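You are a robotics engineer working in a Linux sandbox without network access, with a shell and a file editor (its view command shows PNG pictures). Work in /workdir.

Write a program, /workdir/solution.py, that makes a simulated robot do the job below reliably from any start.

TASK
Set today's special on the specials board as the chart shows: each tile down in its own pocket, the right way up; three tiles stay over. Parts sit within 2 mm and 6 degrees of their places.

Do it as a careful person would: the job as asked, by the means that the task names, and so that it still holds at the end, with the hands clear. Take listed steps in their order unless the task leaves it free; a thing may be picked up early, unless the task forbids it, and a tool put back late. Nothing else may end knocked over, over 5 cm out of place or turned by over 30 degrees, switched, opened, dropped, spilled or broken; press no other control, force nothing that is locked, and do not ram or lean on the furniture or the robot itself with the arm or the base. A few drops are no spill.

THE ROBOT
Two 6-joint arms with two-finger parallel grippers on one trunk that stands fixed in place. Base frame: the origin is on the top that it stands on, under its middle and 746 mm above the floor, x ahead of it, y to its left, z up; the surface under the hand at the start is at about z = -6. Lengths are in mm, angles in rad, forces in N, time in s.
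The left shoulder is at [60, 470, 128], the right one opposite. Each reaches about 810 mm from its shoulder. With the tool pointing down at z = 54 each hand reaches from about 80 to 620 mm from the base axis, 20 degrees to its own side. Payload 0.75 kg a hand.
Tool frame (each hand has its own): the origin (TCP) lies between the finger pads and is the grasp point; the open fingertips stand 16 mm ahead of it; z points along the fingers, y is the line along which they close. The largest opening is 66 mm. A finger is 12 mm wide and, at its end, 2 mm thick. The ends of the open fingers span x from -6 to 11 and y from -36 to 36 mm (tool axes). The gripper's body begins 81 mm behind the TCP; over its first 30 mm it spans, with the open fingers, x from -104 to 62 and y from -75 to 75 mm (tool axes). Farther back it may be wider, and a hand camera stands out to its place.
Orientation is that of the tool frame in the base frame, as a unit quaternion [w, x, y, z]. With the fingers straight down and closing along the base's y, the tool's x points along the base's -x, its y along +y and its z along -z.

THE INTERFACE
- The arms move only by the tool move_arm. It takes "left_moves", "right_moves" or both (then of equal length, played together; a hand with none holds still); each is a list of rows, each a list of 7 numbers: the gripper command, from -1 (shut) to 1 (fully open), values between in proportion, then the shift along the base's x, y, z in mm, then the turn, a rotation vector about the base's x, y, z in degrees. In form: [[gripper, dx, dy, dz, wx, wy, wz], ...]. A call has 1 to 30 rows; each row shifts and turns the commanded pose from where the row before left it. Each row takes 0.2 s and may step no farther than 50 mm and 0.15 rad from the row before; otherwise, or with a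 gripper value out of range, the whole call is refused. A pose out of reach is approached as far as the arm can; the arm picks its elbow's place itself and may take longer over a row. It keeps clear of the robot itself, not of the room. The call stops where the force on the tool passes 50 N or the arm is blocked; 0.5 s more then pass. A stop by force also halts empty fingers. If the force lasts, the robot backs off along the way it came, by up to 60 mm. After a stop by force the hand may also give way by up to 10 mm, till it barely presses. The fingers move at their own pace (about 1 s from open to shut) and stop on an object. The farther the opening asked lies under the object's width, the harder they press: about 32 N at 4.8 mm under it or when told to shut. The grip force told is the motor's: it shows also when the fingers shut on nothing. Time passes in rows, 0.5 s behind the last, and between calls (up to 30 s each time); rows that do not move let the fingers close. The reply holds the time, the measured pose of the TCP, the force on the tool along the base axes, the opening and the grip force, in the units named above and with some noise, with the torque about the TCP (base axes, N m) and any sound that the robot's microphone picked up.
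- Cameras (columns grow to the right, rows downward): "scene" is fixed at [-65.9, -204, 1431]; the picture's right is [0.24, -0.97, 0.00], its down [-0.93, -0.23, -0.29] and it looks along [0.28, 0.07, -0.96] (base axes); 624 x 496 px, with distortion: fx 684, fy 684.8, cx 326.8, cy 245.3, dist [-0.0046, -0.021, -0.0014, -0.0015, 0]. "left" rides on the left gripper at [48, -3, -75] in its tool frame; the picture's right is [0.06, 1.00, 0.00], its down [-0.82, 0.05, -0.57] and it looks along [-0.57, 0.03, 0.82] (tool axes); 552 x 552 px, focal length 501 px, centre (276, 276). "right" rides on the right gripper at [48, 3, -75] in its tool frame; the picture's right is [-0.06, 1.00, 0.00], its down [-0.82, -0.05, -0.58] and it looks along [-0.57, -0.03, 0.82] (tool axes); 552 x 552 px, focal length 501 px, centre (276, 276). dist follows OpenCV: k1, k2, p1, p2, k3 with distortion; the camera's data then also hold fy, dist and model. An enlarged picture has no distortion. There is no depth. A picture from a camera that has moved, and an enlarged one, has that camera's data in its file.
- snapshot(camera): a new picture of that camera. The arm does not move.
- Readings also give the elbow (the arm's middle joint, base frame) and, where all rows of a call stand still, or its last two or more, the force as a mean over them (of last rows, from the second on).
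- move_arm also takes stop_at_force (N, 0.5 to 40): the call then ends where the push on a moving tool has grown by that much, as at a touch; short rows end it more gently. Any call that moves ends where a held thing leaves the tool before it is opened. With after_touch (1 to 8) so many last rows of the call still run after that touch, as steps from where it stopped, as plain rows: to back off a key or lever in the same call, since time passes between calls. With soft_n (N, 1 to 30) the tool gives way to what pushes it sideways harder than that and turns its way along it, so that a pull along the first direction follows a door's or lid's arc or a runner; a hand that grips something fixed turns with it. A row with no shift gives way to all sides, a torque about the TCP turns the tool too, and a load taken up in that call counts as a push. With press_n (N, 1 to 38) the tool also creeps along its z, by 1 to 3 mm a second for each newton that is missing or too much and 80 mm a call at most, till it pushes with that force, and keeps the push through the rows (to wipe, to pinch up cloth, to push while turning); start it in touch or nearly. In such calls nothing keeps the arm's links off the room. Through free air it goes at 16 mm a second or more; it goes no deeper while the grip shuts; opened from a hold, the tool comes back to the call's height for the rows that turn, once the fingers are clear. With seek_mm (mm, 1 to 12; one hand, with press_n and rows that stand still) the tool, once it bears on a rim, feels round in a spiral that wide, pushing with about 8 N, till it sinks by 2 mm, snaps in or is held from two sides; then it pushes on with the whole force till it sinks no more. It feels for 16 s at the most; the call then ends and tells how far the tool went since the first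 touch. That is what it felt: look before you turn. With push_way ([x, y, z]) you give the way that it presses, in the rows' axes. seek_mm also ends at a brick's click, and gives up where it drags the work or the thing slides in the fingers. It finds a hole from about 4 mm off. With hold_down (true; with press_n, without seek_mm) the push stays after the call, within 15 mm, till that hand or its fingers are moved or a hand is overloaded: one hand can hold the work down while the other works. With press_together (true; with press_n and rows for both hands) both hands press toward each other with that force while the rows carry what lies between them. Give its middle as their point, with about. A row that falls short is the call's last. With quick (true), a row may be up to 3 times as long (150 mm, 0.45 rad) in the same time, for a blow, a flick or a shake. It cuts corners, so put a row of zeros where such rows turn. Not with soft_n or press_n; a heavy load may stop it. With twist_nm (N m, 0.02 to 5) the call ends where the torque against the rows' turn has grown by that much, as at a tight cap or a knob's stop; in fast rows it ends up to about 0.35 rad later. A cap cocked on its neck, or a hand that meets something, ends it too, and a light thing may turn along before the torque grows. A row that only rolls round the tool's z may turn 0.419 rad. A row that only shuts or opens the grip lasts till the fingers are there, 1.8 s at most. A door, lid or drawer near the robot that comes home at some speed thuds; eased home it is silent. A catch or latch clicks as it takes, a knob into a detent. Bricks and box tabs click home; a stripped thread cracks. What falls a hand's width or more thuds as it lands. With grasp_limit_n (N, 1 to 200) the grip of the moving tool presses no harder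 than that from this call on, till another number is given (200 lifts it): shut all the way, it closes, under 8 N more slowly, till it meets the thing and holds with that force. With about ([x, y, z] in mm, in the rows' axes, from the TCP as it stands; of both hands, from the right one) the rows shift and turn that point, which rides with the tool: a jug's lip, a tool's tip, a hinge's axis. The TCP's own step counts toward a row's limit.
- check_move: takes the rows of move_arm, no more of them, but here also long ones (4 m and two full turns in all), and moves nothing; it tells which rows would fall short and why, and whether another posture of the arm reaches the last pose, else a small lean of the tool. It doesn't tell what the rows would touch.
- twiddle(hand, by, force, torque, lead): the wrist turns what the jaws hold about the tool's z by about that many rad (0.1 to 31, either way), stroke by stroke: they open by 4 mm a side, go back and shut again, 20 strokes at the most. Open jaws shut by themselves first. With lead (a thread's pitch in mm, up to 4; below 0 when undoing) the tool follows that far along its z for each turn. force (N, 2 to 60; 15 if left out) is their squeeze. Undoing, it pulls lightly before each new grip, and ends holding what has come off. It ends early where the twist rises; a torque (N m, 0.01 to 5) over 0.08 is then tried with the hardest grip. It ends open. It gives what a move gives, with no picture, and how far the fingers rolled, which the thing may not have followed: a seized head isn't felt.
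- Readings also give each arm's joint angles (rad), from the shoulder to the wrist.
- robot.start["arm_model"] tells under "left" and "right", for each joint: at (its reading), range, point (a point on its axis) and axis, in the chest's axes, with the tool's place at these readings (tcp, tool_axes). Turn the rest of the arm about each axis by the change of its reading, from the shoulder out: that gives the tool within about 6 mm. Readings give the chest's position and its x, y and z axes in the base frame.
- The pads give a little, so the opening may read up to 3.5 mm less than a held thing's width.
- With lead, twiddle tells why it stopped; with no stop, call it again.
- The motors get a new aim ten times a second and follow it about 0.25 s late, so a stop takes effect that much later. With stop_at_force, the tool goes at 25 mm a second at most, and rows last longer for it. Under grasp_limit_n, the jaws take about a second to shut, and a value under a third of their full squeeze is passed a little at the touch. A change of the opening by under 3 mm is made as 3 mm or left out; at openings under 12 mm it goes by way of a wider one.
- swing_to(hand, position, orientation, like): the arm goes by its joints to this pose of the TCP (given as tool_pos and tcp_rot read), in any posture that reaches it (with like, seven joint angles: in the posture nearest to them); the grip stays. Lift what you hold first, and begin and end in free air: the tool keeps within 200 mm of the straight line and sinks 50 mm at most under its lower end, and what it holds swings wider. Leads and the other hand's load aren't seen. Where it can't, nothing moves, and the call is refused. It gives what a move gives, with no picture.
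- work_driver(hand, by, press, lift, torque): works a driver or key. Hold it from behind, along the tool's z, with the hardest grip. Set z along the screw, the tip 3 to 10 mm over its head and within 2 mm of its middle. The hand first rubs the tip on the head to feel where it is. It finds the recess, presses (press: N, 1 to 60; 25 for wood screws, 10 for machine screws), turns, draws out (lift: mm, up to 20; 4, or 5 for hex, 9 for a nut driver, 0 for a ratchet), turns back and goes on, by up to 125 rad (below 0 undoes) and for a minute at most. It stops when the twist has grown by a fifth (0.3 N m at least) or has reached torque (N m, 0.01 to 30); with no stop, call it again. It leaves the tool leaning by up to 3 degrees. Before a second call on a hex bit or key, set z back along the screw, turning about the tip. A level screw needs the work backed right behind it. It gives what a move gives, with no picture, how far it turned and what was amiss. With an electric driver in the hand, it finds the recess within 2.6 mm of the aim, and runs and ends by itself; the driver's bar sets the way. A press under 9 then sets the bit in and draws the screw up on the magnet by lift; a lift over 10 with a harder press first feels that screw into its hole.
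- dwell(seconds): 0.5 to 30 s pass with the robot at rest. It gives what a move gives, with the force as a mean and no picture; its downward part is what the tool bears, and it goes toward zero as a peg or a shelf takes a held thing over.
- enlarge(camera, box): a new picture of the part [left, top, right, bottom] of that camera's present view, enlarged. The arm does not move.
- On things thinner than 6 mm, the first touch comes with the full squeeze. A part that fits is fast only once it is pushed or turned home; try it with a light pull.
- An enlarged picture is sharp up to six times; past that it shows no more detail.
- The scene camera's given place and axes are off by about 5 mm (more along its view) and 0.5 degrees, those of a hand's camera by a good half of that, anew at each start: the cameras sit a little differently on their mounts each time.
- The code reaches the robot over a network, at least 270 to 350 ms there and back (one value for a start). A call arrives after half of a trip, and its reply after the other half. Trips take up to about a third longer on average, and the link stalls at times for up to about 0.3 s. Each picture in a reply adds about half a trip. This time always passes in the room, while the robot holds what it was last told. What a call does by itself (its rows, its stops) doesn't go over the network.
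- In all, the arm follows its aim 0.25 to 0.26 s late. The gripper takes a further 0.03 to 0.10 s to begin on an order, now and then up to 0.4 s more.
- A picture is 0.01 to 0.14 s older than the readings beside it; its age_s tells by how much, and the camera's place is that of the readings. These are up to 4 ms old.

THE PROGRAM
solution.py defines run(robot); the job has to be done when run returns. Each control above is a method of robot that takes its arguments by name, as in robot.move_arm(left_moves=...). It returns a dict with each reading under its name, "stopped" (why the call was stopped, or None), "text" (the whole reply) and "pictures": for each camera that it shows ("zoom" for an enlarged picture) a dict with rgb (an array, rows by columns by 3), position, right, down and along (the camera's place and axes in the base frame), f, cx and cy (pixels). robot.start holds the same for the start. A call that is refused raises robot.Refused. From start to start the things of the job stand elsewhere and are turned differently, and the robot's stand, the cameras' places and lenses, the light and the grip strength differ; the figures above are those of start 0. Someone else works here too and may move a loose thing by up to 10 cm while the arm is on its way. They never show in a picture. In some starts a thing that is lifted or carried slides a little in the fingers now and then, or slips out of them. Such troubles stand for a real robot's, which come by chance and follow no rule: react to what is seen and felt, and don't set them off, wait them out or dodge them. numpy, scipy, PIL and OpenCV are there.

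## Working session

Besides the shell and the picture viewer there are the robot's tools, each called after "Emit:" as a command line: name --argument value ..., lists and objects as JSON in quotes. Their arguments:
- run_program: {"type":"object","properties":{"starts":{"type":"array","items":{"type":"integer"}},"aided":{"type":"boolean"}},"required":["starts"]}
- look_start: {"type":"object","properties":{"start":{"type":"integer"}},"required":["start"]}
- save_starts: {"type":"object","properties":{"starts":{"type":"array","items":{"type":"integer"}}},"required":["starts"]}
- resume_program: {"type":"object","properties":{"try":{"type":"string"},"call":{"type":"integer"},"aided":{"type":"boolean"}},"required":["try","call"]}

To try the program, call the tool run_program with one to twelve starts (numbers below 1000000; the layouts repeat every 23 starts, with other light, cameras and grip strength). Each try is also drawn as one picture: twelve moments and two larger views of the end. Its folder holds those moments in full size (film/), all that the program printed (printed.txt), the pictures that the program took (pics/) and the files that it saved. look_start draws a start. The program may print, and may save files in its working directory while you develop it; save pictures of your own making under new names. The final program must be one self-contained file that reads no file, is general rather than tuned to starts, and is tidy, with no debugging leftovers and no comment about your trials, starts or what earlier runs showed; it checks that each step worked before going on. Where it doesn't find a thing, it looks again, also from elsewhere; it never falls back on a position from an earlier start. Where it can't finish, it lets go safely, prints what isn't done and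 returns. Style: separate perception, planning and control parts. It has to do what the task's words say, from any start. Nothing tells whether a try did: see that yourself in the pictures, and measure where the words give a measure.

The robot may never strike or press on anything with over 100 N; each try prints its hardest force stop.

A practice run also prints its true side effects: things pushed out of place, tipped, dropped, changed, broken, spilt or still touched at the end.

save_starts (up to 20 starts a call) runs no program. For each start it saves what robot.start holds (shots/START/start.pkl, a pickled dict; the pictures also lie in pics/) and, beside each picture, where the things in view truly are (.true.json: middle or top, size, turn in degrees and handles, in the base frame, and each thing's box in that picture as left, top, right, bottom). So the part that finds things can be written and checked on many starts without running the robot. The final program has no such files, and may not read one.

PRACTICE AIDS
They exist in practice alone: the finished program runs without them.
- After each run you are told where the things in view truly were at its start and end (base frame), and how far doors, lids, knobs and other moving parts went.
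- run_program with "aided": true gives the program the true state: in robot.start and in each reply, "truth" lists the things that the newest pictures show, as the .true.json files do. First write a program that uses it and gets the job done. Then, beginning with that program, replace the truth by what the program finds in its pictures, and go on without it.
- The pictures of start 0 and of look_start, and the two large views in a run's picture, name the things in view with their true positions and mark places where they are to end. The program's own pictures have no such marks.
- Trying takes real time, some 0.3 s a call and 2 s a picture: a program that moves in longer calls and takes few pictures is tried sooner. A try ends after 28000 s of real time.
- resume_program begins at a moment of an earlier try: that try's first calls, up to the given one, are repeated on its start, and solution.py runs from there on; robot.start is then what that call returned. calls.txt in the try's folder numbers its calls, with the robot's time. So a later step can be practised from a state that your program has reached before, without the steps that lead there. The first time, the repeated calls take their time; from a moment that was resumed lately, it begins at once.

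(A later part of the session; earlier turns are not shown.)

```bash
cd /workdir && cat src/g_plan.py src/h_arm.py
```

```text
# ======================================================================================
# Planning: clearance, routes, views and grasps
# ======================================================================================

FINGER_ROOM = 6.0             # between an open finger and the tile
GRIP_DEPTH = 10.0             # of the fingertips under the tile's face
TRAVEL_HEIGHT = 64.0          # of the fingertips over the table
HAND_MARGIN = 12.0
LEANS = (0.0, 0.14, -0.14, 0.28, -0.28, 0.42, -0.42, 0.56, -0.56)
GRIP_STYLES = (               # cant, twist, offset from the middle, cost against the square of a lean
    (0.0, 0.0, 0, 0.0), (0.0, 0.0, 8, 0.1), (0.0, 0.0, -8, 0.1), (0.2, 0.0, 0, 0.4), (-0.2, 0.0, 0, 0.4),
    (0.0, 0.4, 4, 0.4), (0.0, 0.4, -4, 0.4), (0.0, -0.4, 4, 0.4), (0.0, -0.4, -4, 0.4))
HAND_OVER_COST = 0.2
CALIBRATION_VIEWS = (         # roll, lean, cant, length of the view
    (-2.4, -0.45, -0.3, 220), (-1.8, 0.35, 0.3, 230), (-1.3, -0.45, 0.3, 220),
    (-0.45, 0.35, -0.3, 230), (0.0, 0.3, 0.0, 330), (0.45, 0.35, 0.3, 230),
    (1.3, -0.45, -0.3, 220), (1.8, 0.35, -0.3, 230), (2.4, -0.45, 0.3, 220))


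def box_points(low, high):
    return np.array(list(itertools.product(*np.linspace(low, high, 3).T)))


HAND = np.vstack([box_points([-40, -78, -130], [40, 78, -60]), box_points([-115, -28, -150], [-40, 28, -85]),
                  box_points([-40, -30, -230], [66, 30, -70])])


@dataclass
class Box:
    frame: np.ndarray
    low: tuple
    high: tuple
    rounding: float = 0.0

    def distance_to(self, points):
        local = apply(inverse(self.frame), points)
        return np.linalg.norm(local - np.clip(local, self.low, self.high), axis=1).min() - self.rounding


def clearance(points, boxes):
    return min((box.distance_to(points) for box in boxes), default=np.inf)


def tool_turn(heading, lean=0.0, cant=0.0):
    """The tool pointing down, its camera looking along heading, leant that way and canted aside."""
    return turn(UP * heading) @ turn([0, -lean, 0]) @ turn([cant, 0, 0]) @ DOWN


class Grip:
    """A way to hold a tile; even quarters take it by its top and bottom edges, as seating needs."""

    def __init__(self, quarter, lean, cant, twist, offset, cost):
        heading = quarter * np.pi / 2
        rotation = tool_turn(heading + twist, lean, cant)
        depth = GRIP_DEPTH - 5 * abs(np.sin(lean)) - 5 * abs(cant)
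        self.pose = pose(rotation, turn(UP * heading) @ [offset, 0, -depth] - rotation @ FINGERTIP)
        self.width = TILE[1 - quarter % 2]
        self.span = (self.width + 10 * abs(np.sin(twist))) / np.cos(twist)
        self.seats = not (cost or quarter % 2 or abs(lean) > 0.5)
        self.cost = cost + lean ** 2 + (0 if self.seats else HAND_OVER_COST)


GRIPS = sorted((Grip(quarter, lean, *style) for style in GRIP_STYLES for lean in LEANS for quarter in range(4)),
               key=lambda grip: grip.cost)


def view_pose(model, point, length, rotation):
    """The tool's pose that shows the point in the part of the picture that the fingers leave free."""
    return pose(rotation, point - rotation @ apply(model.mount, unit([0, -0.15, 1]) * length))


@dataclass
class Grasp:
    model: ArmModel
    tool: np.ndarray
    grip: Grip
    cost: float


class Planner:
    def __init__(self, models, world):
        self.models, self.world = models, world

    def obstacles(self):
        """The layer that the tiles lie in, the robot's post, its arms' feet and the chart."""
        table = self.world.table
        boxes = [Box(pose(), (-2e3, -2e3, -1e3), (2e3, 2e3, table + 35)), Box(pose(), (0, 0, 0), (0, 0, 1e3), 38)]
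        boxes += [Box(pose(position=model.shoulder), (0, 0, -130), (0, 0, -10), 60) for model in self.models]
        if self.world.chart:
            corners = self.world.chart.corners(table)
            across, upward = corners[[1, 3]] - corners[0]
            axes = np.transpose(unit([across, upward, np.cross(across, upward)]))
            size = np.linalg.norm([across, upward], axis=1)
            boxes.append(Box(pose(axes, corners[0]), (0, 0, -120), (*size, 0)))
        return boxes

    def posture(self, model, tool, spare=8.0, seed=None):
        """The joints for a pose of the tool, if it is in reach and the hand is clear there."""
        if clearance(apply(tool, HAND), self.obstacles()) < HAND_MARGIN + spare / 2:
            return None
        return model.joints_for(tool, seed, spare)

    def by_nearness(self, point):
        return sorted(self.models, key=lambda model: np.linalg.norm(model.shoulder - point))

    def route(self, model, start, goal):
        """Joints from start to goal on which the hand stays clear: straight, else by a detour."""
        obstacles = self.obstacles()
        needed = min(HAND_MARGIN, clearance(apply(model.tool(start), HAND), obstacles) - 2)
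        middle = (start + goal) / 2
        detours = (self.posture(model, pose(model.tool(middle)[:3, :3], [x, y * model.outward, z]), seed=middle)
                   for z in (90, 200) for x, y in ((300, 260), (380, 420), (300, 120)))
        for stops in itertools.chain([[]], ([stop] for stop in detours if stop is not None)):
            legs = [model.line(*ends) for ends in itertools.pairwise([start, *stops, goal])]
            if all(legs) and all(clearance(apply(model.tool(joints), HAND), obstacles) >= needed
                                 for joints in itertools.chain(*legs)):
                return list(itertools.chain(*legs))
        return None

    def rest(self, model):
        """A posture beside the robot's post, out of the other arm's way and of the scene camera's view."""
        return model.joints_for(pose(tool_turn(-2.6 * model.outward), [40, 290 * model.outward, 250]))

    def view(self, model, point, length, liked):
        """The joints that show the point from this far, with the tool turned most as liked."""
        heading = heading_of(liked @ DOWN)
        turns = [tool_turn(heading + change, lean) for change in np.arange(-6, 6) * np.pi / 6
                 for lean in (-0.6, -0.3, 0.0, 0.3)]
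        for rotation in sorted([liked, *turns], key=lambda other: -np.trace(other @ liked.T)):
            tool = view_pose(model, point, length, rotation)
            shortfall = self.world.table + TRAVEL_HEIGHT - apply(tool, FINGERTIP)[2]
            joints = self.posture(model, shifted(tool, UP * max(shortfall, 0)))
            if joints is not None:
                return joints
        return None

    def calibration_views(self, model):
        """Postures over the near half of the board that differ in every joint."""
        point = apply(self.world.board, [-30 * model.outward, -25, 0])
        for roll, lean, cant, length in CALIBRATION_VIEWS:
            rotation = tool_turn(model.bearing(point) + roll * model.outward, lean, cant * model.outward)
            tool = view_pose(model, point, length, rotation)
            joints = self.posture(model, tool, 20)
            hand = apply(inverse(self.world.board) @ tool, HAND)
            if joints is not None and hand[:, 1].max() < BOARD_HALF[1] + 30:
                yield joints

    def next_move(self, failures, busy):
        """The loose tile to move next and its cell; busy is the model of the arm that is at work."""
        def cost(move):
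            tile, cell = move
            seat = self.world.seat(cell)
            model = self.by_nearness(tile.frame[:3, 3])[0]
            blocked = any(distance(other.frame, seat) < 45 for other in self.world.loose if other is not tile)
            return (blocked, failures[cell] // 2, not self.world.over_board(tile.frame), model is not busy,
                    -np.linalg.norm(seat[:3, 3] - model.shoulder))

        def stretch(tile, cell):
            seat = self.world.seat(cell)
            if self.world.over_board(tile.frame):
                return distance(seat, tile.frame)
            return np.sum((seat[:3, 3] - self.by_nearness(tile.frame[:3, 3])[0].shoulder) ** 2)

        moves = []
        for glyph in self.world.chart.glyphs:
            tiles = [tile for tile in self.world.loose if tile.glyph is glyph]
            cells = [cell for cell in self.world.open_cells if self.world.chart.cells[cell] is glyph]
            if tiles and cells:
                pairs = linear_sum_assignment([[stretch(tile, cell) for cell in cells] for tile in tiles])
                moves += [(tiles[tile], cells[cell]) for tile, cell in zip(*pairs)]
        return min(moves, key=cost, default=None)

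    def grasps(self, tile, cell, dislike=lambda model, grip: 0.0, spare=18.0):
        """The grasps of a tile bound for this cell, best first."""
        boxes = [Box(frame, -TILE * [0.5, 0.5, 1], TILE * [0.5, 0.5, 0]) for frame in self.world.tile_frames(tile)]
        if not self.world.over_board(tile.frame):
            boxes.append(Box(self.world.board, -np.r_[BOARD_HALF, BOARD_HEIGHT], np.r_[BOARD_HALF, 0]))
        found = []
        for grip in GRIPS:
            while found and found[0].cost <= grip.cost:
                yield found.pop(0)
            tool = tile.frame @ grip.pose
            for model in self.models:
                taking = self.posture(model, tool, spare)
                if taking is None or self.posture(model, shifted(tool, UP * 45), spare / 2) is None:
                    continue
                room = clearance(apply(tool, finger_points(grip.span + 2 * FINGER_ROOM)), boxes)
                cost = grip.cost + dislike(model, grip) + 0.15 * max(0, 3 - room) + 0.001 * taking[5] ** 2
                if grip.seats:
                    seating = self.posture(model, self.world.seat(cell) @ grip.pose, spare)
                    cost += HAND_OVER_COST if seating is None else 0.001 * seating[5] ** 2
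                bisect.insort(found, Grasp(model, tool, grip, cost), key=lambda grasp: grasp.cost)
        yield from found

    def free_place(self, model, hold, cell):
        """A pose on the table for a tile held like this, from which it is best taken to its cell."""
        best, least = None, np.inf
        for gap, aside in itertools.product((55, 85), (0, 35, -35, 70, -70, 105, -105, 140, -140)):
            position = apply(self.world.board, [aside, -BOARD_HALF[1] - gap, TILE[2] - BOARD_HEIGHT])
            if any(np.linalg.norm(frame[:3, 3] - position) < 70 for frame in self.world.tile_frames()):
                continue
            for eighth in (0, 4, 1, -1, 3, -3, 2, -2):
                place = flat_pose(position, heading_of(self.world.board) + eighth * np.pi / 4)
                if self.posture(model, place @ hold, 18) is not None:
                    onward = next(self.grasps(Tile(None, place, True), cell, spare=24), None)
                    cost = (onward.cost if onward else 1.0) + abs(aside) / 5000
                    if cost < least:
                        best, least = place, cost
            if least < 0.12:
                break
        return best

# ======================================================================================
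# Control: one arm
# ======================================================================================

FRICTION = np.array([4.5, 12.5, 6.5, 0.0, 0.0, 3.0]) / 1000     # how far a command leads a moving joint
LEAST_STEP = np.array([0.6, 1.0, 1.0, 2.0, 2.0, 4.0]) / 1000
SAG = np.array([0.0, 0.065, 0.0, 0.0, 0.0, 0.0]) / 1000         # for each mm that the wrist reaches out
FOOT_ZONE = 240.0
ROW_SHIFT, ROW_TURN, ROWS_IN_A_CALL = 48.0, 0.145, 30


class Mishap(Exception):
    """A step didn't work out."""


class Arm:
    """Each move starts from the readings, so what the soft joints leave undone doesn't add up."""

    def __init__(self, robot, side):
        self.robot, self.side = robot, side
        self.model = ArmModel(robot.start, side)
        self.lead = np.zeros(len(JOINTS))
        self.opening = OPEN
        self.read(robot.start)

    @property
    def tool(self):
        return self.model.tool(self.joints)

    @property
    def holding(self):
        return self.gap > self.opening + 4

    def read(self, reply):
        angles = np.array(reply[f"{self.side}_joint angles"])[JOINTS]
        told, jacobian = self.model.chain(angles)
        finer = np.linalg.lstsq(jacobian[:3], reply[f"{self.side}_tool_pos"] - told[:3, 3], rcond=None)[0]
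        self.joints = angles + finer
        self.gap = reply[f"{self.side}_finger_gap"]

    def picture(self):
        picture = Picture(self.robot.snapshot(camera=self.side)["pictures"][self.side])
        joints = self.model.told_joints(picture.camera @ inverse(self.model.told_mount), self.joints)
        self.joints = self.joints if joints is None else joints
        self.model.place_camera(picture, self.joints, self.gap)
        return picture

    def rows(self, steps):
        gripper = 2 * self.opening / OPEN - 1
        return {f"{self.side}_moves": [np.r_[gripper, step[:3], np.degrees(step[3:])].tolist() for step in steps]}

    def clears_foot(self, tool, spare):
        """Whether the robot, which keeps the hand off the arm's foot, lets it come down to this pose."""
        outward = (tool[:3, 3] - self.model.shoulder) * [1, 1, 0]
        if np.linalg.norm(outward) > FOOT_ZONE:
            return True
        stops = [self.model.joints_for(shifted(tool, unit(outward) * out + UP * up))
                 for out, up in ((110, 100), (-spare, 45), (-spare, 20), (-spare, -2))]
        if any(joints is None for joints in stops):
            return False
        commands = map(self.command_for, [*np.linspace(self.joints, stops[0], 4), *stops[1:]])
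        steps = [difference(command, before) for before, command in itertools.pairwise(commands)]
        return "fall short" not in self.robot.check_move(**self.rows(steps))["text"]

    def play(self, steps):
        for first in range(0, len(steps), ROWS_IN_A_CALL):
            try:
                reply = self.robot.move_arm(**self.rows(steps[first:first + ROWS_IN_A_CALL]))
            except self.robot.Refused as refusal:
                raise Mishap(f"a move was refused: {refusal}") from None
            self.read(reply)
            if reply["stopped"]:
                raise Mishap(reply["stopped"])

    def command_for(self, joints):
        wrist = apply(self.model.tool(joints), WRIST) - self.model.shoulder
        return self.model.chain(joints + self.lead - SAG * np.hypot(*wrist[:2]))[0]

    def follow(self, path):
        commands = [self.command_for(self.joints)]
        for before, joints in itertools.pairwise([self.joints, *path]):
            self.lead = np.where(abs(joints - before) > LEAST_STEP, np.sign(joints - before) * FRICTION, self.lead)
            commands.append(self.command_for(joints))
        steps = []
        for before, command in itertools.pairwise(commands):
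            step = difference(command, before)
            parts = int(max(np.linalg.norm(step[:3]) / ROW_SHIFT, np.linalg.norm(step[3:]) / ROW_TURN)) + 1
            steps += [step / parts] * parts
        self.play(steps)

    def move(self, goal):
        """A short, straight move."""
        joints = self.model.joints_for(goal, self.joints)
        path = None if joints is None else self.model.line(self.joints, joints)
        if not path:
            raise Mishap("a pose is out of reach")
        self.follow(path)

    def creep(self, step):
        """A step of a few mm; the wrist, which moves in jerks, only joins in where it has to turn."""
        jacobian = self.model.chain(self.joints + self.model.errors[:6])[1]
        count = 6 if np.linalg.norm(step[3:]) > 0.009 else 3
        change = np.linalg.solve(jacobian[:count, :count], step[:count])
        self.follow([self.joints + np.pad(change, (0, 6 - count)) / max(1.0, abs(change).max() / 0.1)])

    def settle(self, goal, tolerance):
        """Brings the tool to a pose in free air, sideways to within the tolerance if it will."""
        if distance(goal, self.tool) > 6:
            self.move(goal)
        for _ in range(8):
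            miss = difference(goal, self.tool)
            if np.hypot(*miss[:2]) < tolerance and abs(miss[2]) < 1 + tolerance and np.linalg.norm(miss[3:]) < 0.016:
                break
            self.creep(0.7 * miss)
        if distance(goal, self.tool) > 3 + tolerance:
            raise Mishap("the hand is held off its goal")

    def lower(self, goal, stride):
        """Goes down to a pose in strides, or till it bears on something; returns the height left."""
        stalls = 0
        while stalls < 2 and self.tool[2, 3] > goal[2, 3] + 1.0:
            height = self.tool[2, 3]
            step = difference(goal, self.tool)
            step *= min(0.8, stride / -step[2])
            self.creep(step)
            stalls = stalls + 1 if height - self.tool[2, 3] < -0.3 * step[2] else 0
        return self.tool[2, 3] - goal[2, 3]

    def pause(self):
        self.play([np.zeros(6)] * 3)

    def set_opening(self, opening):
        self.opening = float(opening)
        self.pause()
```

```bash
cd /workdir && cat src/i_job.py
```

```text
# ======================================================================================
# Control: the job
# ======================================================================================

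WORK_MIDDLE = flat_pose([380, 0, 12], -np.pi / 2)       # the board is sought around here, facing the robot
SCENE_PATCHES = list(itertools.product((245, 535), (435, 145, -145, -435)))
HAND_PATCHES = list(itertools.product((190, 380, 570), range(-495, 496, 165)))
AROUND = ((0, 0, 0.0), (0, 0, 1.6), (70, 0, -1.6), (0, 70, 0.0), (-70, 0, 1.6), (0, -70, 2.8))
CLOSE_VIEW, WIDE_VIEW = 170.0, 320.0
MOST_MISHAPS = 20


class Job:
    def __init__(self, robot):
        self.robot = robot
        self.arms = {arm.model: arm for arm in (Arm(robot, "left"), Arm(robot, "right"))}
        self.world = World(WORK_MIDDLE)
        self.planner = Planner(list(self.arms), self.world)
        self.scene_correction = pose()
        self.mishaps = 0
        self.bad_grips = Counter()
        self.arm = None       # the arm at work; the other one rests
        self.held = None      # the tile in its hand, with its pose in the tool frame

    # ---- moving about

    def rise(self):
        shortfall = self.world.table + TRAVEL_HEIGHT - apply(self.arm.tool, FINGERTIP)[2]
        if shortfall > 6:
            self.arm.move(shifted(self.arm.tool, UP * shortfall))

    def travel(self, joints):
        self.rise()
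        path = None if joints is None else self.planner.route(self.arm.model, self.arm.joints, joints)
        if not path:
            raise Mishap("the hand has no clear way")
        self.arm.follow(path)

    def use(self, model):
        """Puts this arm to work, or none, after taking the one at work to its rest."""
        if self.arm and self.arm.model is not model:
            self.travel(self.planner.rest(self.arm.model))
        self.arm = self.arms.get(model)

    # ---- looking

    def zoom(self, points):
        """The scene camera's enlarged picture of these points, if it has them in view."""
        self.use(None)
        scene = Picture(self.robot.start["pictures"]["scene"])
        pixels = np.clip(scene.project(apply(inverse(self.scene_correction), points)), 0, scene.grey.shape[::-1])
        if np.ptp(pixels, axis=0).min() < 30:
            return None
        box = [int(edge) for edge in (*pixels.min(axis=0), *pixels.max(axis=0))]
        picture = Picture(self.robot.enlarge(camera="scene", box=box)["pictures"]["zoom"])
        picture.camera = self.scene_correction @ picture.camera
        return picture

    def look_from(self, model, joints):
        self.use(model)
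        self.travel(joints)
        return self.arm.picture()

    def look(self, point, length, models=None, liked=None, roll=0.0):
        """A hand's picture of the point, by the first of these arms that can take one."""
        for model in models or self.planner.by_nearness(point):
            rotation = tool_turn(model.bearing(point) + roll, -0.3) if liked is None else liked
            joints = self.planner.view(model, point, length, rotation)
            if joints is not None:
                return self.look_from(model, joints)
        return None

    def board_pictures(self):
        self.use(None)
        yield Picture(self.robot.snapshot(camera="scene")["pictures"]["scene"])
        for model in self.arms:
            yield self.look(WORK_MIDDLE[:3, 3], 420, [model], tool_turn(0.0, -0.15))

    def find_board(self):
        """Finds the board, and calibrates both arms and the scene camera on it."""
        for overview in filter(None, self.board_pictures()):
            self.world.board = search_board(overview, WORK_MIDDLE, 200, 0.6)
            views = [(model, self.look_from(model, joints), self.arm.joints)
                     for model in self.arms for joints in self.planner.calibration_views(model)]
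            board = calibrate_on_views(list(self.arms), views, self.world.board)
            if board is not None:
                break
        else:
            raise Mishap("the board wasn't found")
        self.world.board = board
        picture = self.zoom(apply(board, rectangle(170, 170)))
        if picture:
            fit = fit_board(picture, search_board(picture, board, 70, 0.1), [30] * 3 + [1e-3, 1e-3, 0.1])
            if fit.support > 0.5:
                self.scene_correction = board @ inverse(fit.frame)

    def find_board_again(self):
        for roll in (0.0, 1.6, -1.6):
            picture = self.look(self.world.board[:3, 3], WIDE_VIEW, [self.arm.model], roll=roll)
            solids = [tile_corners(self.arm.tool @ self.held.frame, 4)] if self.held else []
            guess = picture and search_board(picture, self.world.board, 130, 0.6, solids)
            fit = picture and fit_board(picture, guess, [10, 10, 0.1, 1e-4, 1e-4, 0.1], self.world.seated,
                                        solids + [tile_corners(self.world.seat(cell, guess), 3) for cell in self.world.seated], 8)
            if fit and fit.support > 0.65:
                self.world.board = fit.frame
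                return
        raise Mishap("the board is no longer to be seen")

    def chart_pictures(self):
        board = self.world.board
        for half in (190, 280, 420):
            yield self.zoom(apply(board, box_corners([-half, BOARD_HALF[1], -20], [half, 190 + half, half + 20])))
        for model, aside in itertools.product(self.arms, (40, 140, 240)):
            position = apply(board, [-aside * model.outward, -180, 245])
            toward = apply(board, [0, 2 * BOARD_HALF[1], 0]) - position
            joints = self.planner.posture(model, pose(tool_turn(np.arctan2(toward[1], toward[0]), 0.3), position))
            if joints is not None:
                yield self.look_from(model, joints)

    def find_chart(self):
        self.world.chart = next(filter(None, map(read_chart, filter(None, self.chart_pictures()))), None)
        if self.world.chart is None:
            raise Mishap("the chart couldn't be read")

    def search(self, places, enough):
        """Looks at these places (x, y, roll of the hand) till the test says that it is enough."""
        for x, y, roll in places:
            if enough():
                return
            picture = self.look(np.array([x, y, self.world.table + TILE[2]]), WIDE_VIEW, roll=roll)
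            if picture:
                self.world.note(picture)

    def search_everywhere(self, enough):
        """Surveys the table by the scene camera, and by the hands' cameras if that isn't enough."""
        for x, y in SCENE_PATCHES:
            picture = self.zoom(rectangle(170, 170) + [x, y, self.world.table + TILE[2]])
            if picture:
                self.world.note(picture)
        self.search([(x, y, roll) for roll in (0.0, 2.0) for x, y in HAND_PATCHES], enough)

    # ---- taking a tile

    def sight_tile(self, picture, tile):
        """The tile as measured anew in this picture."""
        self.world.forget(tile)
        seen = self.world.note(picture) if picture else []
        matches = [other for other in seen if other.glyph is tile.glyph and other.exact and other in self.world.loose]
        nearest = min(matches, key=lambda other: distance(other.frame, tile.frame), default=None)
        return nearest if nearest and distance(nearest.frame, tile.frame) < 45 else None

    def plan_grasp(self, tile, cell):
        """Chooses a grasp and puts its arm to work."""
        def dislike(model, grip):
            return 0.015 * (self.arms[model] is not self.arm) + 0.12 * self.bad_grips[cell, grip]

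        for spare in (18, 6):
            for grasp in self.planner.grasps(tile, cell, dislike, spare):
                self.use(grasp.model)
                if self.arm.clears_foot(grasp.tool, spare / 4):
                    return grasp
        self.world.forget(tile)
        raise Mishap("a tile is out of reach")

    def approach(self, tile, cell):
        """Brings the open fingers over the tile, looking at it on the way."""
        grasp = self.plan_grasp(tile, cell)
        for liked in (grasp.tool[:3, :3], None):
            seen = self.sight_tile(self.look(tile.frame[:3, 3], CLOSE_VIEW, [grasp.model], liked), tile)
            if seen:
                break
        for _ in range(3):
            if seen is None:
                break
            tile, grasp = seen, self.plan_grasp(seen, cell)
            over = shifted(grasp.tool, tile.frame[:3, 2] * (GRIP_DEPTH + 10))
            self.bad_grips[cell, grasp.grip] += 1           # till it has proved good
            self.arm.opening = grasp.grip.span + 2 * FINGER_ROOM
            self.travel(self.planner.posture(grasp.model, shifted(over, UP * 20), 0))
            self.arm.settle(over, 2.0)
            seen = self.sight_tile(self.arm.picture(), tile)
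            if seen and misfit(seen.frame, tile.frame) < 5:
                return seen, replace(grasp, tool=seen.frame @ inverse(tile.frame) @ grasp.tool)
        raise Mishap("a tile isn't where it was")

    def take(self, tile, cell):
        tile, grasp = self.approach(tile, cell)
        self.arm.settle(shifted(grasp.tool, tile.frame[:3, 2] * (GRIP_DEPTH + 1)), 1.2)
        if self.arm.lower(grasp.tool, 7.0) > 4.5:
            raise Mishap("the fingers don't get down beside a tile")
        self.arm.set_opening(grasp.grip.width - 12)
        self.world.forget(tile)
        if not grasp.grip.width - 4.5 < self.arm.gap < grasp.grip.span + 1.5:
            raise Mishap("the fingers didn't close on a tile's edges")
        self.bad_grips[cell, grasp.grip] = 0
        self.held = Tile(tile.glyph, inverse(self.arm.tool) @ tile.frame, False)
        self.rise()

    # ---- putting it down

    def sight_held(self):
        """Measures how the tile sits in the hand; returns the picture."""
        glyph = self.held.glyph
        for _ in range(2):
            if not self.arm.holding:
                raise Mishap("a tile has slipped out of the fingers")
            picture = self.arm.picture()
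            expected = self.arm.tool @ self.held.frame
            guesses = [frame for face in find_faces(picture, [glyph]) if face.glyph
                       for frame in face_poses(picture, face) if distance(frame, expected) < 25]
            frame = measure_tile(picture, glyph, guesses or [expected], held=True)
            if frame is not None and np.linalg.norm(frame[:3, 3] - apply(self.arm.tool, FINGERTIP)) < 26:
                self.held.frame = inverse(self.arm.tool) @ frame
                return picture
            self.arm.pause()
        raise Mishap("the tile doesn't show in the hand")

    def sight_both(self, board):
        """Measures the held tile and the board in one picture; returns the board, or None if it has moved."""
        picture = self.sight_held()
        return self.world.board_in(picture, board, solids=[tile_corners(self.arm.tool @ self.held.frame, 1)])

    def tool_for(self, place, height=0.0):
        return shifted(place, UP * height) @ inverse(self.held.frame)

    def carry_over(self, place):
        height = self.world.table + TRAVEL_HEIGHT + GRIP_DEPTH - place[2, 3]
        self.travel(self.planner.posture(self.arm.model, self.tool_for(place, height), 0))

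    def can_seat(self, cell):
        """Whether the tile is held by the middle of its top and bottom edges, and the arm reaches its seat."""
        fingertip = apply(inverse(self.held.frame), FINGERTIP)
        return (abs(self.held.frame[1, 1]) > 0.98 and abs(fingertip[0]) < 7
                and self.planner.posture(self.arm.model, self.tool_for(self.world.seat(cell)), 10) is not None)

    def try_seat(self, cell, board):
        """One go at lowering the held tile from just over its pocket; returns the board as last seen."""
        self.arm.settle(self.tool_for(self.world.seat(cell, board), POCKET_DEPTH + 3), 1.5)
        board = self.sight_both(board)
        if board is None:
            return None
        seat = self.world.seat(cell, board)
        self.arm.settle(self.tool_for(seat, POCKET_DEPTH + 2), 0.6)
        self.arm.lower(self.tool_for(seat, -0.8), 3.5)
        return self.sight_both(board)

    def insert(self, cell):
        """Lowers the held tile into its pocket, till a picture shows that it is down."""
        for _ in range(3):
            self.carry_over(self.world.seat(cell))
            board = self.sight_both(self.world.board)
            if board is not None:
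                self.arm.settle(self.tool_for(self.world.seat(cell, board), TILE[2] + 5), 1.8)
            for _ in range(3):
                board = None if board is None else self.try_seat(cell, board)
                if board is not None and is_down(self.arm.tool @ self.held.frame, self.world.seat(cell, board)):
                    return
                self.arm.move(shifted(self.arm.tool, UP * (POCKET_DEPTH + 2)))
            self.find_board_again()
        raise Mishap("a tile doesn't go into its pocket")

    def set_aside(self, cell):
        """Puts the held tile on the table, where it can be taken anew or by the other arm."""
        place = self.planner.free_place(self.arm.model, inverse(self.held.frame), cell)
        if place is None:
            raise Mishap("there is no room to put a tile down")
        self.carry_over(place)
        self.arm.settle(self.tool_for(place, 20), 3.0)
        self.arm.lower(self.tool_for(place, -1.0), 4.0)
        self.let_go()

    def let_go(self):
        if self.held and self.arm.holding:
            self.world.loose.append(Tile(self.held.glyph, self.arm.tool @ self.held.frame, False))
        self.held = None
        self.arm.set_opening(min(max(self.arm.gap, TILE[1]) + 2 * FINGER_ROOM, OPEN))

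    def check_seat(self, cell):
        """Looks closely whether the cell's tile lies down in its pocket, from a second side if need be."""
        self.world.seated.discard(cell)
        models = [self.arm.model, *self.arms] if self.arm else None
        for liked in (self.arm and self.arm.tool[:3, :3], tool_turn(heading_of(self.world.board) + np.pi / 2, -0.15)):
            picture = self.look(self.world.seat(cell)[:3, 3], CLOSE_VIEW - 20, models, liked)
            seen = self.world.note(picture) if picture else []
            board = self.world.board_in(picture, self.world.board, 3.0) if picture else None
            if board is None:
                self.find_board_again()
                continue
            self.world.board = flat_pose([*board[:2, 3], self.world.board[2, 3]], heading_of(board))
            for tile in seen:
                if tile.exact and self.world.is_seated(tile, cell, board):
                    self.world.forget(tile)
                    self.world.seated.add(cell)
                    return True
        return False

    # ---- the whole job

    def move_tile(self, tile, cell):
        self.take(tile, cell)
        self.sight_held()
        if not self.can_seat(cell):
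            self.set_aside(cell)
            return
        self.insert(cell)
        self.let_go()
        if not self.check_seat(cell):
            raise Mishap("a tile doesn't lie in its pocket")

    def recover(self, cell, count):
        """Empties the hand, then looks around it till as many tiles as before are known."""
        if self.arm is None:
            return
        if self.held and self.arm.holding:
            self.set_aside(cell)
        else:
            self.let_go()
        x, y = self.arm.tool[:2, 3]
        self.search([(x + dx, y + dy, roll) for dx, dy, roll in AROUND], lambda: self.world.count(cell) >= count)

    def next_move(self, failures):
        return self.planner.next_move(failures, self.arm and self.arm.model)

    def inspect(self):
        """Checks the finished board from above, and from close by where that leaves a doubt."""
        picture = self.zoom(apply(self.world.board, rectangle(150, 150)))
        for cell in sorted(self.world.seated - (self.world.cells_shown_set(picture) if picture else set())):
            self.check_seat(cell)

    def attempt(self, step, *arguments):
        """Runs a step and tells whether it worked; too many mishaps end the job."""
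        try:
            step(*arguments)
        except Mishap:
            self.mishaps += 1
            if self.mishaps > MOST_MISHAPS:
                raise
            return False
        return True

    def work(self):
        for model in self.arms:
            self.use(model)
        self.find_board()
        self.find_chart()
        failures = Counter()
        for _ in range(4 * len(CELLS)):
            if not self.next_move(failures):
                self.attempt(self.search_everywhere, lambda: self.next_move(failures))
            move = self.next_move(failures)
            if move is None:
                raise Mishap("not all tiles were found")
            tile, cell = move
            count = self.world.count(cell)
            if not self.attempt(self.move_tile, tile, cell):
                failures[cell] += 1
                while not self.attempt(self.recover, cell, count):
                    pass
            while not self.world.open_cells:
                if self.attempt(self.inspect) and not self.world.open_cells:
                    return
        raise Mishap("the moves lead nowhere")

    def withdraw(self):
        if self.held and self.arm.holding:
            self.arm.lower(shifted(self.arm.tool, UP * (self.world.table - self.arm.tool[2, 3])), 4.0)
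            self.let_go()
        self.use(None)


def run(robot):
    job = Job(robot)
    for step in (job.work, job.withdraw):
        try:
            step()
        except Mishap as mishap:
            print(f"Stopped: {mishap}.")
    if job.world.chart is None:
        print("Not done: no tile is set.")
    elif job.world.open_cells:
        print("Not done:", ", ".join(f"row {row + 1} pocket {column + 1}" for row, column in job.world.open_cells))
    else:
        print("The board is set as the chart shows.")
```

```bash
cd /workdir && cat dev/trace.py dev/lib.py dev/stats.py dev/build.py dev/ed.py; ls runs/017_start2310; tail -80 runs/017_start2310/trace.txt
```

```text
# ---------------- development tracing (not part of the final program)
import pickle as _pk, time as _tm, traceback as _tb, functools as _ft
np.set_printoptions(suppress=True,precision=2,linewidth=200)
_F=open('trace.txt','w');_LOG=[];_S=dict(n=0,t=0,depth=0,job=None)
def _p(*a): print(f"{_S['n']:4d} {_S['t']:6.1f} "+' '*_S['depth'],*a,file=_F,flush=True)
def _d(a,b): d=difference(a,b);return np.r_[d[:3],np.degrees(d[3:])].round(1)
_TXT=['REUBEN','ON RYE',' $850 ']
def _g(g):
    ch=_S['job'].world.chart
    return next((_TXT[c[0]][c[1]] for c,x in ch.cells.items() if x is g),'?')
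def _s(x):
    if isinstance(x,Tile): return f"<{_g(x.glyph)}{'!' if x.exact else ''} {_s(x.frame)}>"
    if isinstance(x,np.ndarray) and x.shape==(4,4): return f"{x[:3,3].round(1)} h{np.degrees(heading_of(x if x[2,2]>0 else x[:3,:3]@DOWN)):.1f} t{np.degrees(np.arccos(min(1,abs(x[2,2])))):.1f}"
    if isinstance(x,np.ndarray) and x.shape==(3,3): return 'R'
    if isinstance(x,Grasp): return f"G({x.model.side} {_s(x.tool)} w{x.grip.span:.0f}c{x.cost:.2f})"
    if isinstance(x,Fit): return f"Fit({_s(x.frame)} s{x.support:.2f} n{x.count})"
    if isinstance(x,ArmModel): return x.side
    if isinstance(x,(list,tuple)): return '('+','.join(map(_s,x))+')'
    if isinstance(x,(Picture,Job,Arm,World,Planner,Face,Chart)): return type(x).__name__[0]
    if isinstance(x,float): return f'{x:.1f}'
    return str(x)
def _wrap(o,name,enter=True,args=True,post=None):
    f=o[name] if isinstance(o,dict) else getattr(o,name,None)
    if f is None: return
    @_ft.wraps(f)
    def g(*a,**k):
        if enter: _p(name,*(map(_s,a[1:]) if args else ()))
        _S['depth']+=1;n0=_S['n']
        try: r=f(*a,**k)
        except Mishap as e:
            if not getattr(e,'told',0): e.told=1;_p('MISHAP',e)
            raise
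        finally: _S['depth']-=1
        if post: _p(name,f'[{_S["n"]-n0}]',post(r,*a))
        elif r is not None or not enter: _p(name,'->',_s(r))
        return r
    o.__setitem__(name,g) if isinstance(o,dict) else setattr(o,name,g)
for _n in 'find_board find_chart find_board_again search_everywhere move_tile take insert set_aside let_go check_seat recover inspect withdraw look turn_over'.split(): _wrap(Job,_n)
for _n in 'sight_tile plan_grasp'.split(): _wrap(Job,_n,False)
_wrap(Job,'sight_held',False,post=lambda r,j,*a:f"{j.held.frame[:3,3].round(1)} {np.degrees(turn_vector(j.held.frame[:3,:3]@DOWN@turn(UP*np.pi*(j.held.frame[1,1]<0)))).round(1)} gap {j.arm.gap}")
_wrap(Job,'sight_both',False,post=lambda r,j,b:None if r is None else f"tile-seat {_d(j.arm.tool@j.held.frame,j.world.seat(_S['cell'],r))} seat-known {_d(j.world.seat(_S['cell'],r),j.world.seat(_S['cell']))}")
_mt=Job.move_tile
def _move_tile(self,tile,cell): _S['cell']=cell;return _mt(self,tile,cell)
Job.move_tile=_move_tile
_wrap(World,'note',False)
_wrap(World,'is_seated',False,post=lambda r,w,t,c,b:f"{r} {_g(t.glyph)} {_d(t.frame,w.seat(c,b)) if distance(t.frame,w.seat(c,b))<20 else ''}")
_wrap(Arm,'settle',False,post=lambda r,a,g,t:_d(a.tool,g))
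_wrap(Arm,'lower',False,post=lambda r,a,g,t:_d(a.tool,g))
_wrap(Arm,'set_opening',False,post=lambda r,a,o:f'{o} gap {a.gap}')
_wrap(Planner,'free_place',False)
_cf=Arm.clears_foot
def _clears(s,t,sp):
    r=_cf(s,t,sp)
    if not r:_p('nofoot')
    return r
Arm.clears_foot=_clears
_wrap(globals(),'fit_board',False)
_wrap(globals(),'read_chart',False,post=lambda r,p:r and f"{len(r.cells)} {len(r.glyphs)} {r.corners(_S['job'].world.table).round().ravel()}")
_wrap(globals(),'calibrate',False,post=lambda r,m,s,b:f"{_s(r[0])} {len(r[1])}/{len(s)} "+' '.join(str((x.errors*([1e3]*6+[1]*3+[1e3]*3)).round(1)) for x in m))
_pic=Arm.picture
def _picture(self):
    p=_pic(self);_LOG[-1]['cam']=(p.camera,p.fingers,self.tool);return p
Arm.picture=_picture
_init=Job.__init__
def _jinit(self,r): _S['job']=self;_init(self,r)
Job.__init__=_jinit
class _Robot:
    def __init__(s,r): s.r=r;s.start=r.start;s.Refused=r.Refused
    def __getattr__(s,n):
        def f(**k):
            r=getattr(s.r,n)(**k);_S['n']+=1;_S['t']=r.get('clock',_S['t'])
            _LOG.append(dict(n=_S['n'],name=n,kw=k,reply={**r,'pictures':{c:{a:b for a,b in p.items() if a!='rgb'} for c,p in r['pictures'].items()}}))
            if r.get('stopped'): _p('STOPPED',r['stopped'])
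            extra=[l for l in r['text'].splitlines() if n=='move_arm' and not l.startswith(('clock','left','right','chest','truth'))]
            if extra: _p('TEXT',extra)
            return r
        return f
_run=run
def run(robot):
    t=_tm.time()
    try: _run(_Robot(robot))
    except Exception as e: _p(_tb.format_exc());print('CRASH (see trace.txt)',repr(e))
    finally:
        _p('END real',round(_tm.time()-t),'cpu',round(_tm.process_time()));_pk.dump((robot.start,_LOG),open('log.pkl','wb'))
import glob,pickle,sys,time
sys.path.insert(0,'/workdir/dev')
for f in sorted(glob.glob('/workdir/src/*.py')): exec(compile(open(f).read(),f,'exec'))
from kin import Kin
np.set_printoptions(suppress=True,linewidth=200,precision=2)
def dec(p):
    p=dict(p)
    if p['rgb'].ndim<3: p['rgb']=cv2.imdecode(p['rgb'],1)
    return p
def load(s,run='005'):
    st,LOG=pickle.load(open(f'/workdir/runs/{run}_start{s}/log.pkl','rb'))
    out=[]
    for n,tag,kw,r,qc,last in LOG:
        if r['pictures']: out.append(dict(tag=tag,cam=kw['camera'],data=dec(list(r['pictures'].values())[0]),read=last,truth=r.get('truth'),qc=qc))
    return st,out
def things(t): return t if isinstance(t,list) else t['things']
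def true_board(st):
    b=[t for t in things(st['truth']) if t['name']=='specials board'][0]
    return flat_pose([b['centre'][0],b['centre'][1],b['foot_top_z'][1]-1],np.radians(b['yaw']))
def sheet(ims,name,n=3,s=1.0):
    h=max(i.shape[0] for i in ims);w=max(i.shape[1] for i in ims)
    ims=[cv2.copyMakeBorder(np.clip(i if i.ndim==3 else np.dstack([i]*3),0,255).astype(np.uint8),0,h-i.shape[0],0,w-i.shape[1],0) for i in ims]
    while len(ims)%n: ims.append(ims[0]*0)
    im=np.vstack([np.hstack(ims[i:i+n]) for i in range(0,len(ims),n)])
    cv2.imwrite('/workdir/view/'+name,cv2.resize(im,None,fx=s,fy=s,interpolation=cv2.INTER_AREA)[:,:,::-1])
def dots(im,px,c=(255,255,0),r=1):
    for p in px:
        if np.all(abs(p)<5000): cv2.circle(im,(int(round(p[0])),int(round(p[1]))),r,c,-1)
    return im
def loadrun(run):
    """start, {n: Picture}, LOG"""
    st,LOG=pickle.load(open(f'/workdir/runs/{run}/log.pkl','rb'))
    F=sorted((int(f.split('/')[-1].split('_')[0]),f) for f in glob.glob(f'/workdir/runs/{run}/pics/*.png'));F=[f for n,f in F if n>0]
    E=[e for e in LOG if e['reply']['pictures']]
    class D(dict):
        def __getitem__(s,n):
            e,f=dict.__getitem__(s,n);d=dict(list(e['reply']['pictures'].values())[0]);d['rgb']=cv2.imread(f)[:,:,::-1];p=Picture(d)
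            if 'cam' in e:p.camera,p.fingers,p.tool=e['cam']
            return p
    if len(E)!=len(F):print('pictures',len(E),'files',len(F))
    return st,D({e['n']:(e,f) for e,f in zip(E,F)}),LOG
TXT=['REUBEN','ON RYE',' $850 ']
def chart_of(P):
    for n in P:
        e=dict.__getitem__(P,n)[0]
        if n>25 and (c:=read_chart(P[n])):
            nm={g:TXT[k[0]][k[1]] for k,g in c.cells.items()};nm[None]='?';return c,nm
# python dev/stats.py 012   summary of each try of a run (traced builds)
import sys,glob,re,pickle,numpy as np
from collections import Counter
for d in sorted(glob.glob(f'/workdir/runs/{sys.argv[1]}_start*'),key=lambda d:int(d.split('start')[1])):
    T=open(d+'/trace.txt').read();L=T.splitlines()
    st,LOG=pickle.load(open(d+'/log.pkl','rb'))
    ins=[];cur=None;slides=[];prev=None
    for l in L:
        w=l.split()
        if len(w)<3: continue
        if w[2]=='insert': ins.append(0);cur=1
        if w[2] in('let_go','recover'): cur=None;prev=None
        if w[2]=='lower' and cur: ins[-1]+=1
        if w[2]=='sight_held':
            v=np.array(re.findall(r'-?\d+\.\d*',l.split(']',1)[1]),float)[:6]
            if prev is not None and (abs(v-prev)[:3].max()>1.3 or abs(v-prev)[3:].max()>4): slides.append((int(w[0]),(v-prev).round(1).tolist()))
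            prev=v
    print(d.split('/')[-1],L[-1].strip(),'| goes',dict(Counter(ins)),'asides',T.count(' set_aside'),'checks',T.count('check_seat ('),'/',T.count('is_seated [0] True'),'refind',T.count('find_board_again'),'searches',T.count('search_everywhere'))
    for l,n in Counter(re.sub(r'^ *\d+ +[\d.]+ +','',l)[:160] for l in L if re.search('MISHAP|STOPPED|TEXT|Traceback',l)).items(): print('    ',n,'x',l,[x.split()[0] for x in L if l in x][:6])
    if slides: print('     slides',slides[:6])
    if st.get('truth'):
        first={};T0=st['truth']
        n0=next((int(l.split()[0]) for l in L if 'move_tile' in l),0)
        seen={(t['name'],*t['centre'],t['yaw'],t['tilt']) for e in LOG[:n0] for t in e['reply'].get('truth') or []}
        S=sorted(seen);odd=[(a,b) for a in S for b in S if a<b and a[0]==b[0] and np.hypot(a[1]-b[1],a[2]-b[2])<(38 if 'board' not in a[0] else 150)]
        cnt=Counter(a[0] for a in S)
        if odd or cnt['letter tile']>11 or cnt['price tile']>4: print('     moved early',dict(cnt),odd[:3])
        B=[tuple(t['centre'][:2]+[t['yaw']]) for e in LOG for t in e['reply'].get('truth') or [] if t['name']=='specials board']
        if len(set(B))>1: print('     board',list(dict.fromkeys(B)))
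import glob,sys
t='\n\n\n'.join(open(f).read().strip('\n') for f in sorted(glob.glob('/workdir/src/*.py')))+'\n'
if 'final' not in sys.argv:
    for x in sys.argv[1:]: t+=open(x).read()
    t+=open('/workdir/dev/trace.py').read()
compile(t,'solution.py','exec');open('/workdir/solution.py','w').write(t);print(t.count('\n'),'lines')
def sub(f,a,b,n=1):
    f='/workdir/src/'+f
    t=open(f).read();assert a in t,(f,a);open(f,'w').write(t.replace(a,b,n))
def between(f,a,b,new):
    """replace from the start of a up to (not including) b"""
    f='/workdir/src/'+f
    t=open(f).read();i=t.index(a);j=t.index(b,i+1) if b else len(t);open(f,'w').write(t[:i]+new+t[j:])
calls.txt
film
film.png
log.pkl
pics
printed.txt
solution.py
trace.txt
 213  317.3   set_aside (0,0)
 213  317.3    free_place -> None
 213  317.3    MISHAP there is no room to put a tile down
 213  317.3  recover (0,0) 2
 213  317.3   set_aside (0,0)
 213  317.3    free_place -> None
 213  317.3    MISHAP there is no room to put a tile down
 213  317.3  recover (0,0) 2
 213  317.3   set_aside (0,0)
 213  317.3    free_place -> None
 213  317.3    MISHAP there is no room to put a tile down
 213  317.3  recover (0,0) 2
 213  317.3   set_aside (0,0)
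 213  317.3    free_place -> None
 213  317.3    MISHAP there is no room to put a tile down
 213  317.3  recover (0,0) 2
 213  317.3   set_aside (0,0)
 213  317.3    free_place -> None
 213  317.3    MISHAP there is no room to put a tile down
 213  317.3  recover (0,0) 2
 213  317.3   set_aside (0,0)
 213  317.3    free_place -> None
 213  317.3    MISHAP there is no room to put a tile down
 213  317.3  recover (0,0) 2
 213  317.3   set_aside (0,0)
 213  317.3    free_place -> None
 213  317.3    MISHAP there is no room to put a tile down
 213  317.3  recover (0,0) 2
 213  317.3   set_aside (0,0)
 213  317.3    free_place -> None
 213  317.3    MISHAP there is no room to put a tile down
 213  317.3  recover (0,0) 2
 213  317.3   set_aside (0,0)
 213  317.3    free_place -> None
 213  317.3    MISHAP there is no room to put a tile down
 213  317.3  recover (0,0) 2
 213  317.3   set_aside (0,0)
 213  317.3    free_place -> None
 213  317.3    MISHAP there is no room to put a tile down
 213  317.3  recover (0,0) 2
 213  317.3   set_aside (0,0)
 213  317.3    free_place -> None
 213  317.3    MISHAP there is no room to put a tile down
 213  317.3  recover (0,0) 2
 213  317.3   set_aside (0,0)
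 213  317.3    free_place -> None
 213  317.3    MISHAP there is no room to put a tile down
 213  317.3  recover (0,0) 2
 213  317.3   set_aside (0,0)
 213  317.3    free_place -> None
 213  317.3    MISHAP there is no room to put a tile down
 213  317.3  recover (0,0) 2
 213  317.3   set_aside (0,0)
 213  317.3    free_place -> None
 213  317.3    MISHAP there is no room to put a tile down
 213  317.3  recover (0,0) 2
 213  317.3   set_aside (0,0)
 213  317.3    free_place -> None
 213  317.3    MISHAP there is no room to put a tile down
 213  317.3  recover (0,0) 2
 213  317.3   set_aside (0,0)
 213  317.3    free_place -> None
 213  317.3    MISHAP there is no room to put a tile down
 213  317.3  recover (0,0) 2
 213  317.3   set_aside (0,0)
 213  317.3    free_place -> None
 213  317.3    MISHAP there is no room to put a tile down
 213  317.3  recover (0,0) 2
 213  317.3   set_aside (0,0)
 213  317.3    free_place -> None
 213  317.3    MISHAP there is no room to put a tile down
 213  317.3  recover (0,0) 2
 213  317.3   set_aside (0,0)
 213  317.3    free_place -> None
 213  317.3    MISHAP there is no room to put a tile down
 213  317.3  withdraw
 230  336.3    STOPPED stopped in row 1 (left hand): the force on the tool passed its limit at 53 N (the readings are from after the stop); the commanded pose is now the measured one
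 230  336.3    TEXT ['stops so far: 1, the hardest at 53 N', 'stopped in row 1 (left hand): the force on the tool passed its limit at 53 N (the readings are from after the stop); the commanded pose is now the measured one']
 230  336.3    MISHAP stopped in row 1 (left hand): the force on the tool passed its limit at 53 N (the readings are from after the stop); the commanded pose is now the measured one
 230  336.3  END real 352 cpu 22
```

```bash
cd /workdir && grep -n "" runs/017_start2310/trace.txt | awk -F: '{print}' | sed -n '/ 18[0-9] /,/213  317.3  recover/p' | cut -c1-220 | head -70
```

```text
201: 187  288.2    settle [8] [-0.5 -0.4  0.3 -0.   0.1  0. ]
202: 190  291.5    lower [3] [-0.3  0.1  0.5  0.5  0.5  0.1]
203: 191  291.5     sight_held [1] [ 3.  -0.2  5.7] [-0.6 -1.8 -0.7] gap 40.8
204: 191  291.5     fit_board -> Fit([394.2 -12.3  19.2] h-83.2 t0.1 s0.91 n83)
205: 191  291.5    sight_both [1] tile-seat [-0.6 -0.5 -1.7 -0.8 -0.4  0.5] seat-known [ 0.3  0.3  0.9  0.1 -0.1 -0.1]
206: 191  291.5   let_go
207: 192  293.9    set_opening [1] 54.0 gap 53.9
208: 192  293.9   check_seat (0,1)
209: 192  293.9    look [428.47  51.95  31.41] 150.0 (left,left,right) R
210: 195  296.6    look -> P
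211: 195  296.6    note -> (<E! [428.   52.4  31. ] h-83.2 t1.0>)
212: 195  296.6    fit_board -> Fit([394.1 -12.4  19. ] h-83.2 t0.0 s0.97 n200)
213: 195  296.6    is_seated [0] True E [-0.8  0.2 -0.9 -1.   0.1 -0. ]
214: 195  296.6   check_seat -> True
215: 195  296.6  move_tile <R [157.2 372.1  22.3] h165.1 t0.0> (0,0)
216: 195  296.6   take <R [157.2 372.1  22.3] h165.1 t0.0> (0,0)
217: 196  296.6     nofoot
218: 197  296.6     nofoot
219: 198  296.6     nofoot
220: 199  296.6    plan_grasp -> G(left [172.7 367.9  28.2] h-14.9 t16.0 w42c0.38)
221: 199  296.6    look [157.24 372.05  22.31] 170.0 (left) R
222: 201  302.9    look -> P
223: 201  302.9     note -> (<R! [157.1 372.8  14.7] h165.0 t1.4>,<? [163.5 400.4  22.3] h-15.0 t0.0>)
224: 201  302.9    sight_tile -> <R! [157.1 372.8  14.7] h165.0 t1.4>
225: 202  302.9     nofoot
226: 203  302.9    plan_grasp -> G(left [157.  360.9  20.5] h-81.9 t16.6 w41c0.68)
227: 205  309.2    settle [1] [-1.  -0.   0.  -0.2 -0.2 -0.3]
228: 206  309.2     note -> (<R! [157.5 373.3  15.2] h165.0 t1.0>)
229: 206  309.2    sight_tile -> <R! [157.5 373.3  15.2] h165.0 t1.0>
230: 208  312.0    settle [2] [ 0.1  1.1 -1.3  0.5  0.5 -0.1]
231: 210  314.1    lower [2] [-0.7  1.  -0.3  1.   0.7  0.2]
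232: 211  315.9    set_opening [1] 22.0 gap 34.5
233: 213  317.3   sight_held [1] [11.7  0.  14.5] [ 16.7 -23.8 -88.8] gap 33.4
234: 213  317.3   set_aside (0,0)
235: 213  317.3    free_place -> None
236: 213  317.3    MISHAP there is no room to put a tile down
237: 213  317.3  recover (0,0) 2
```

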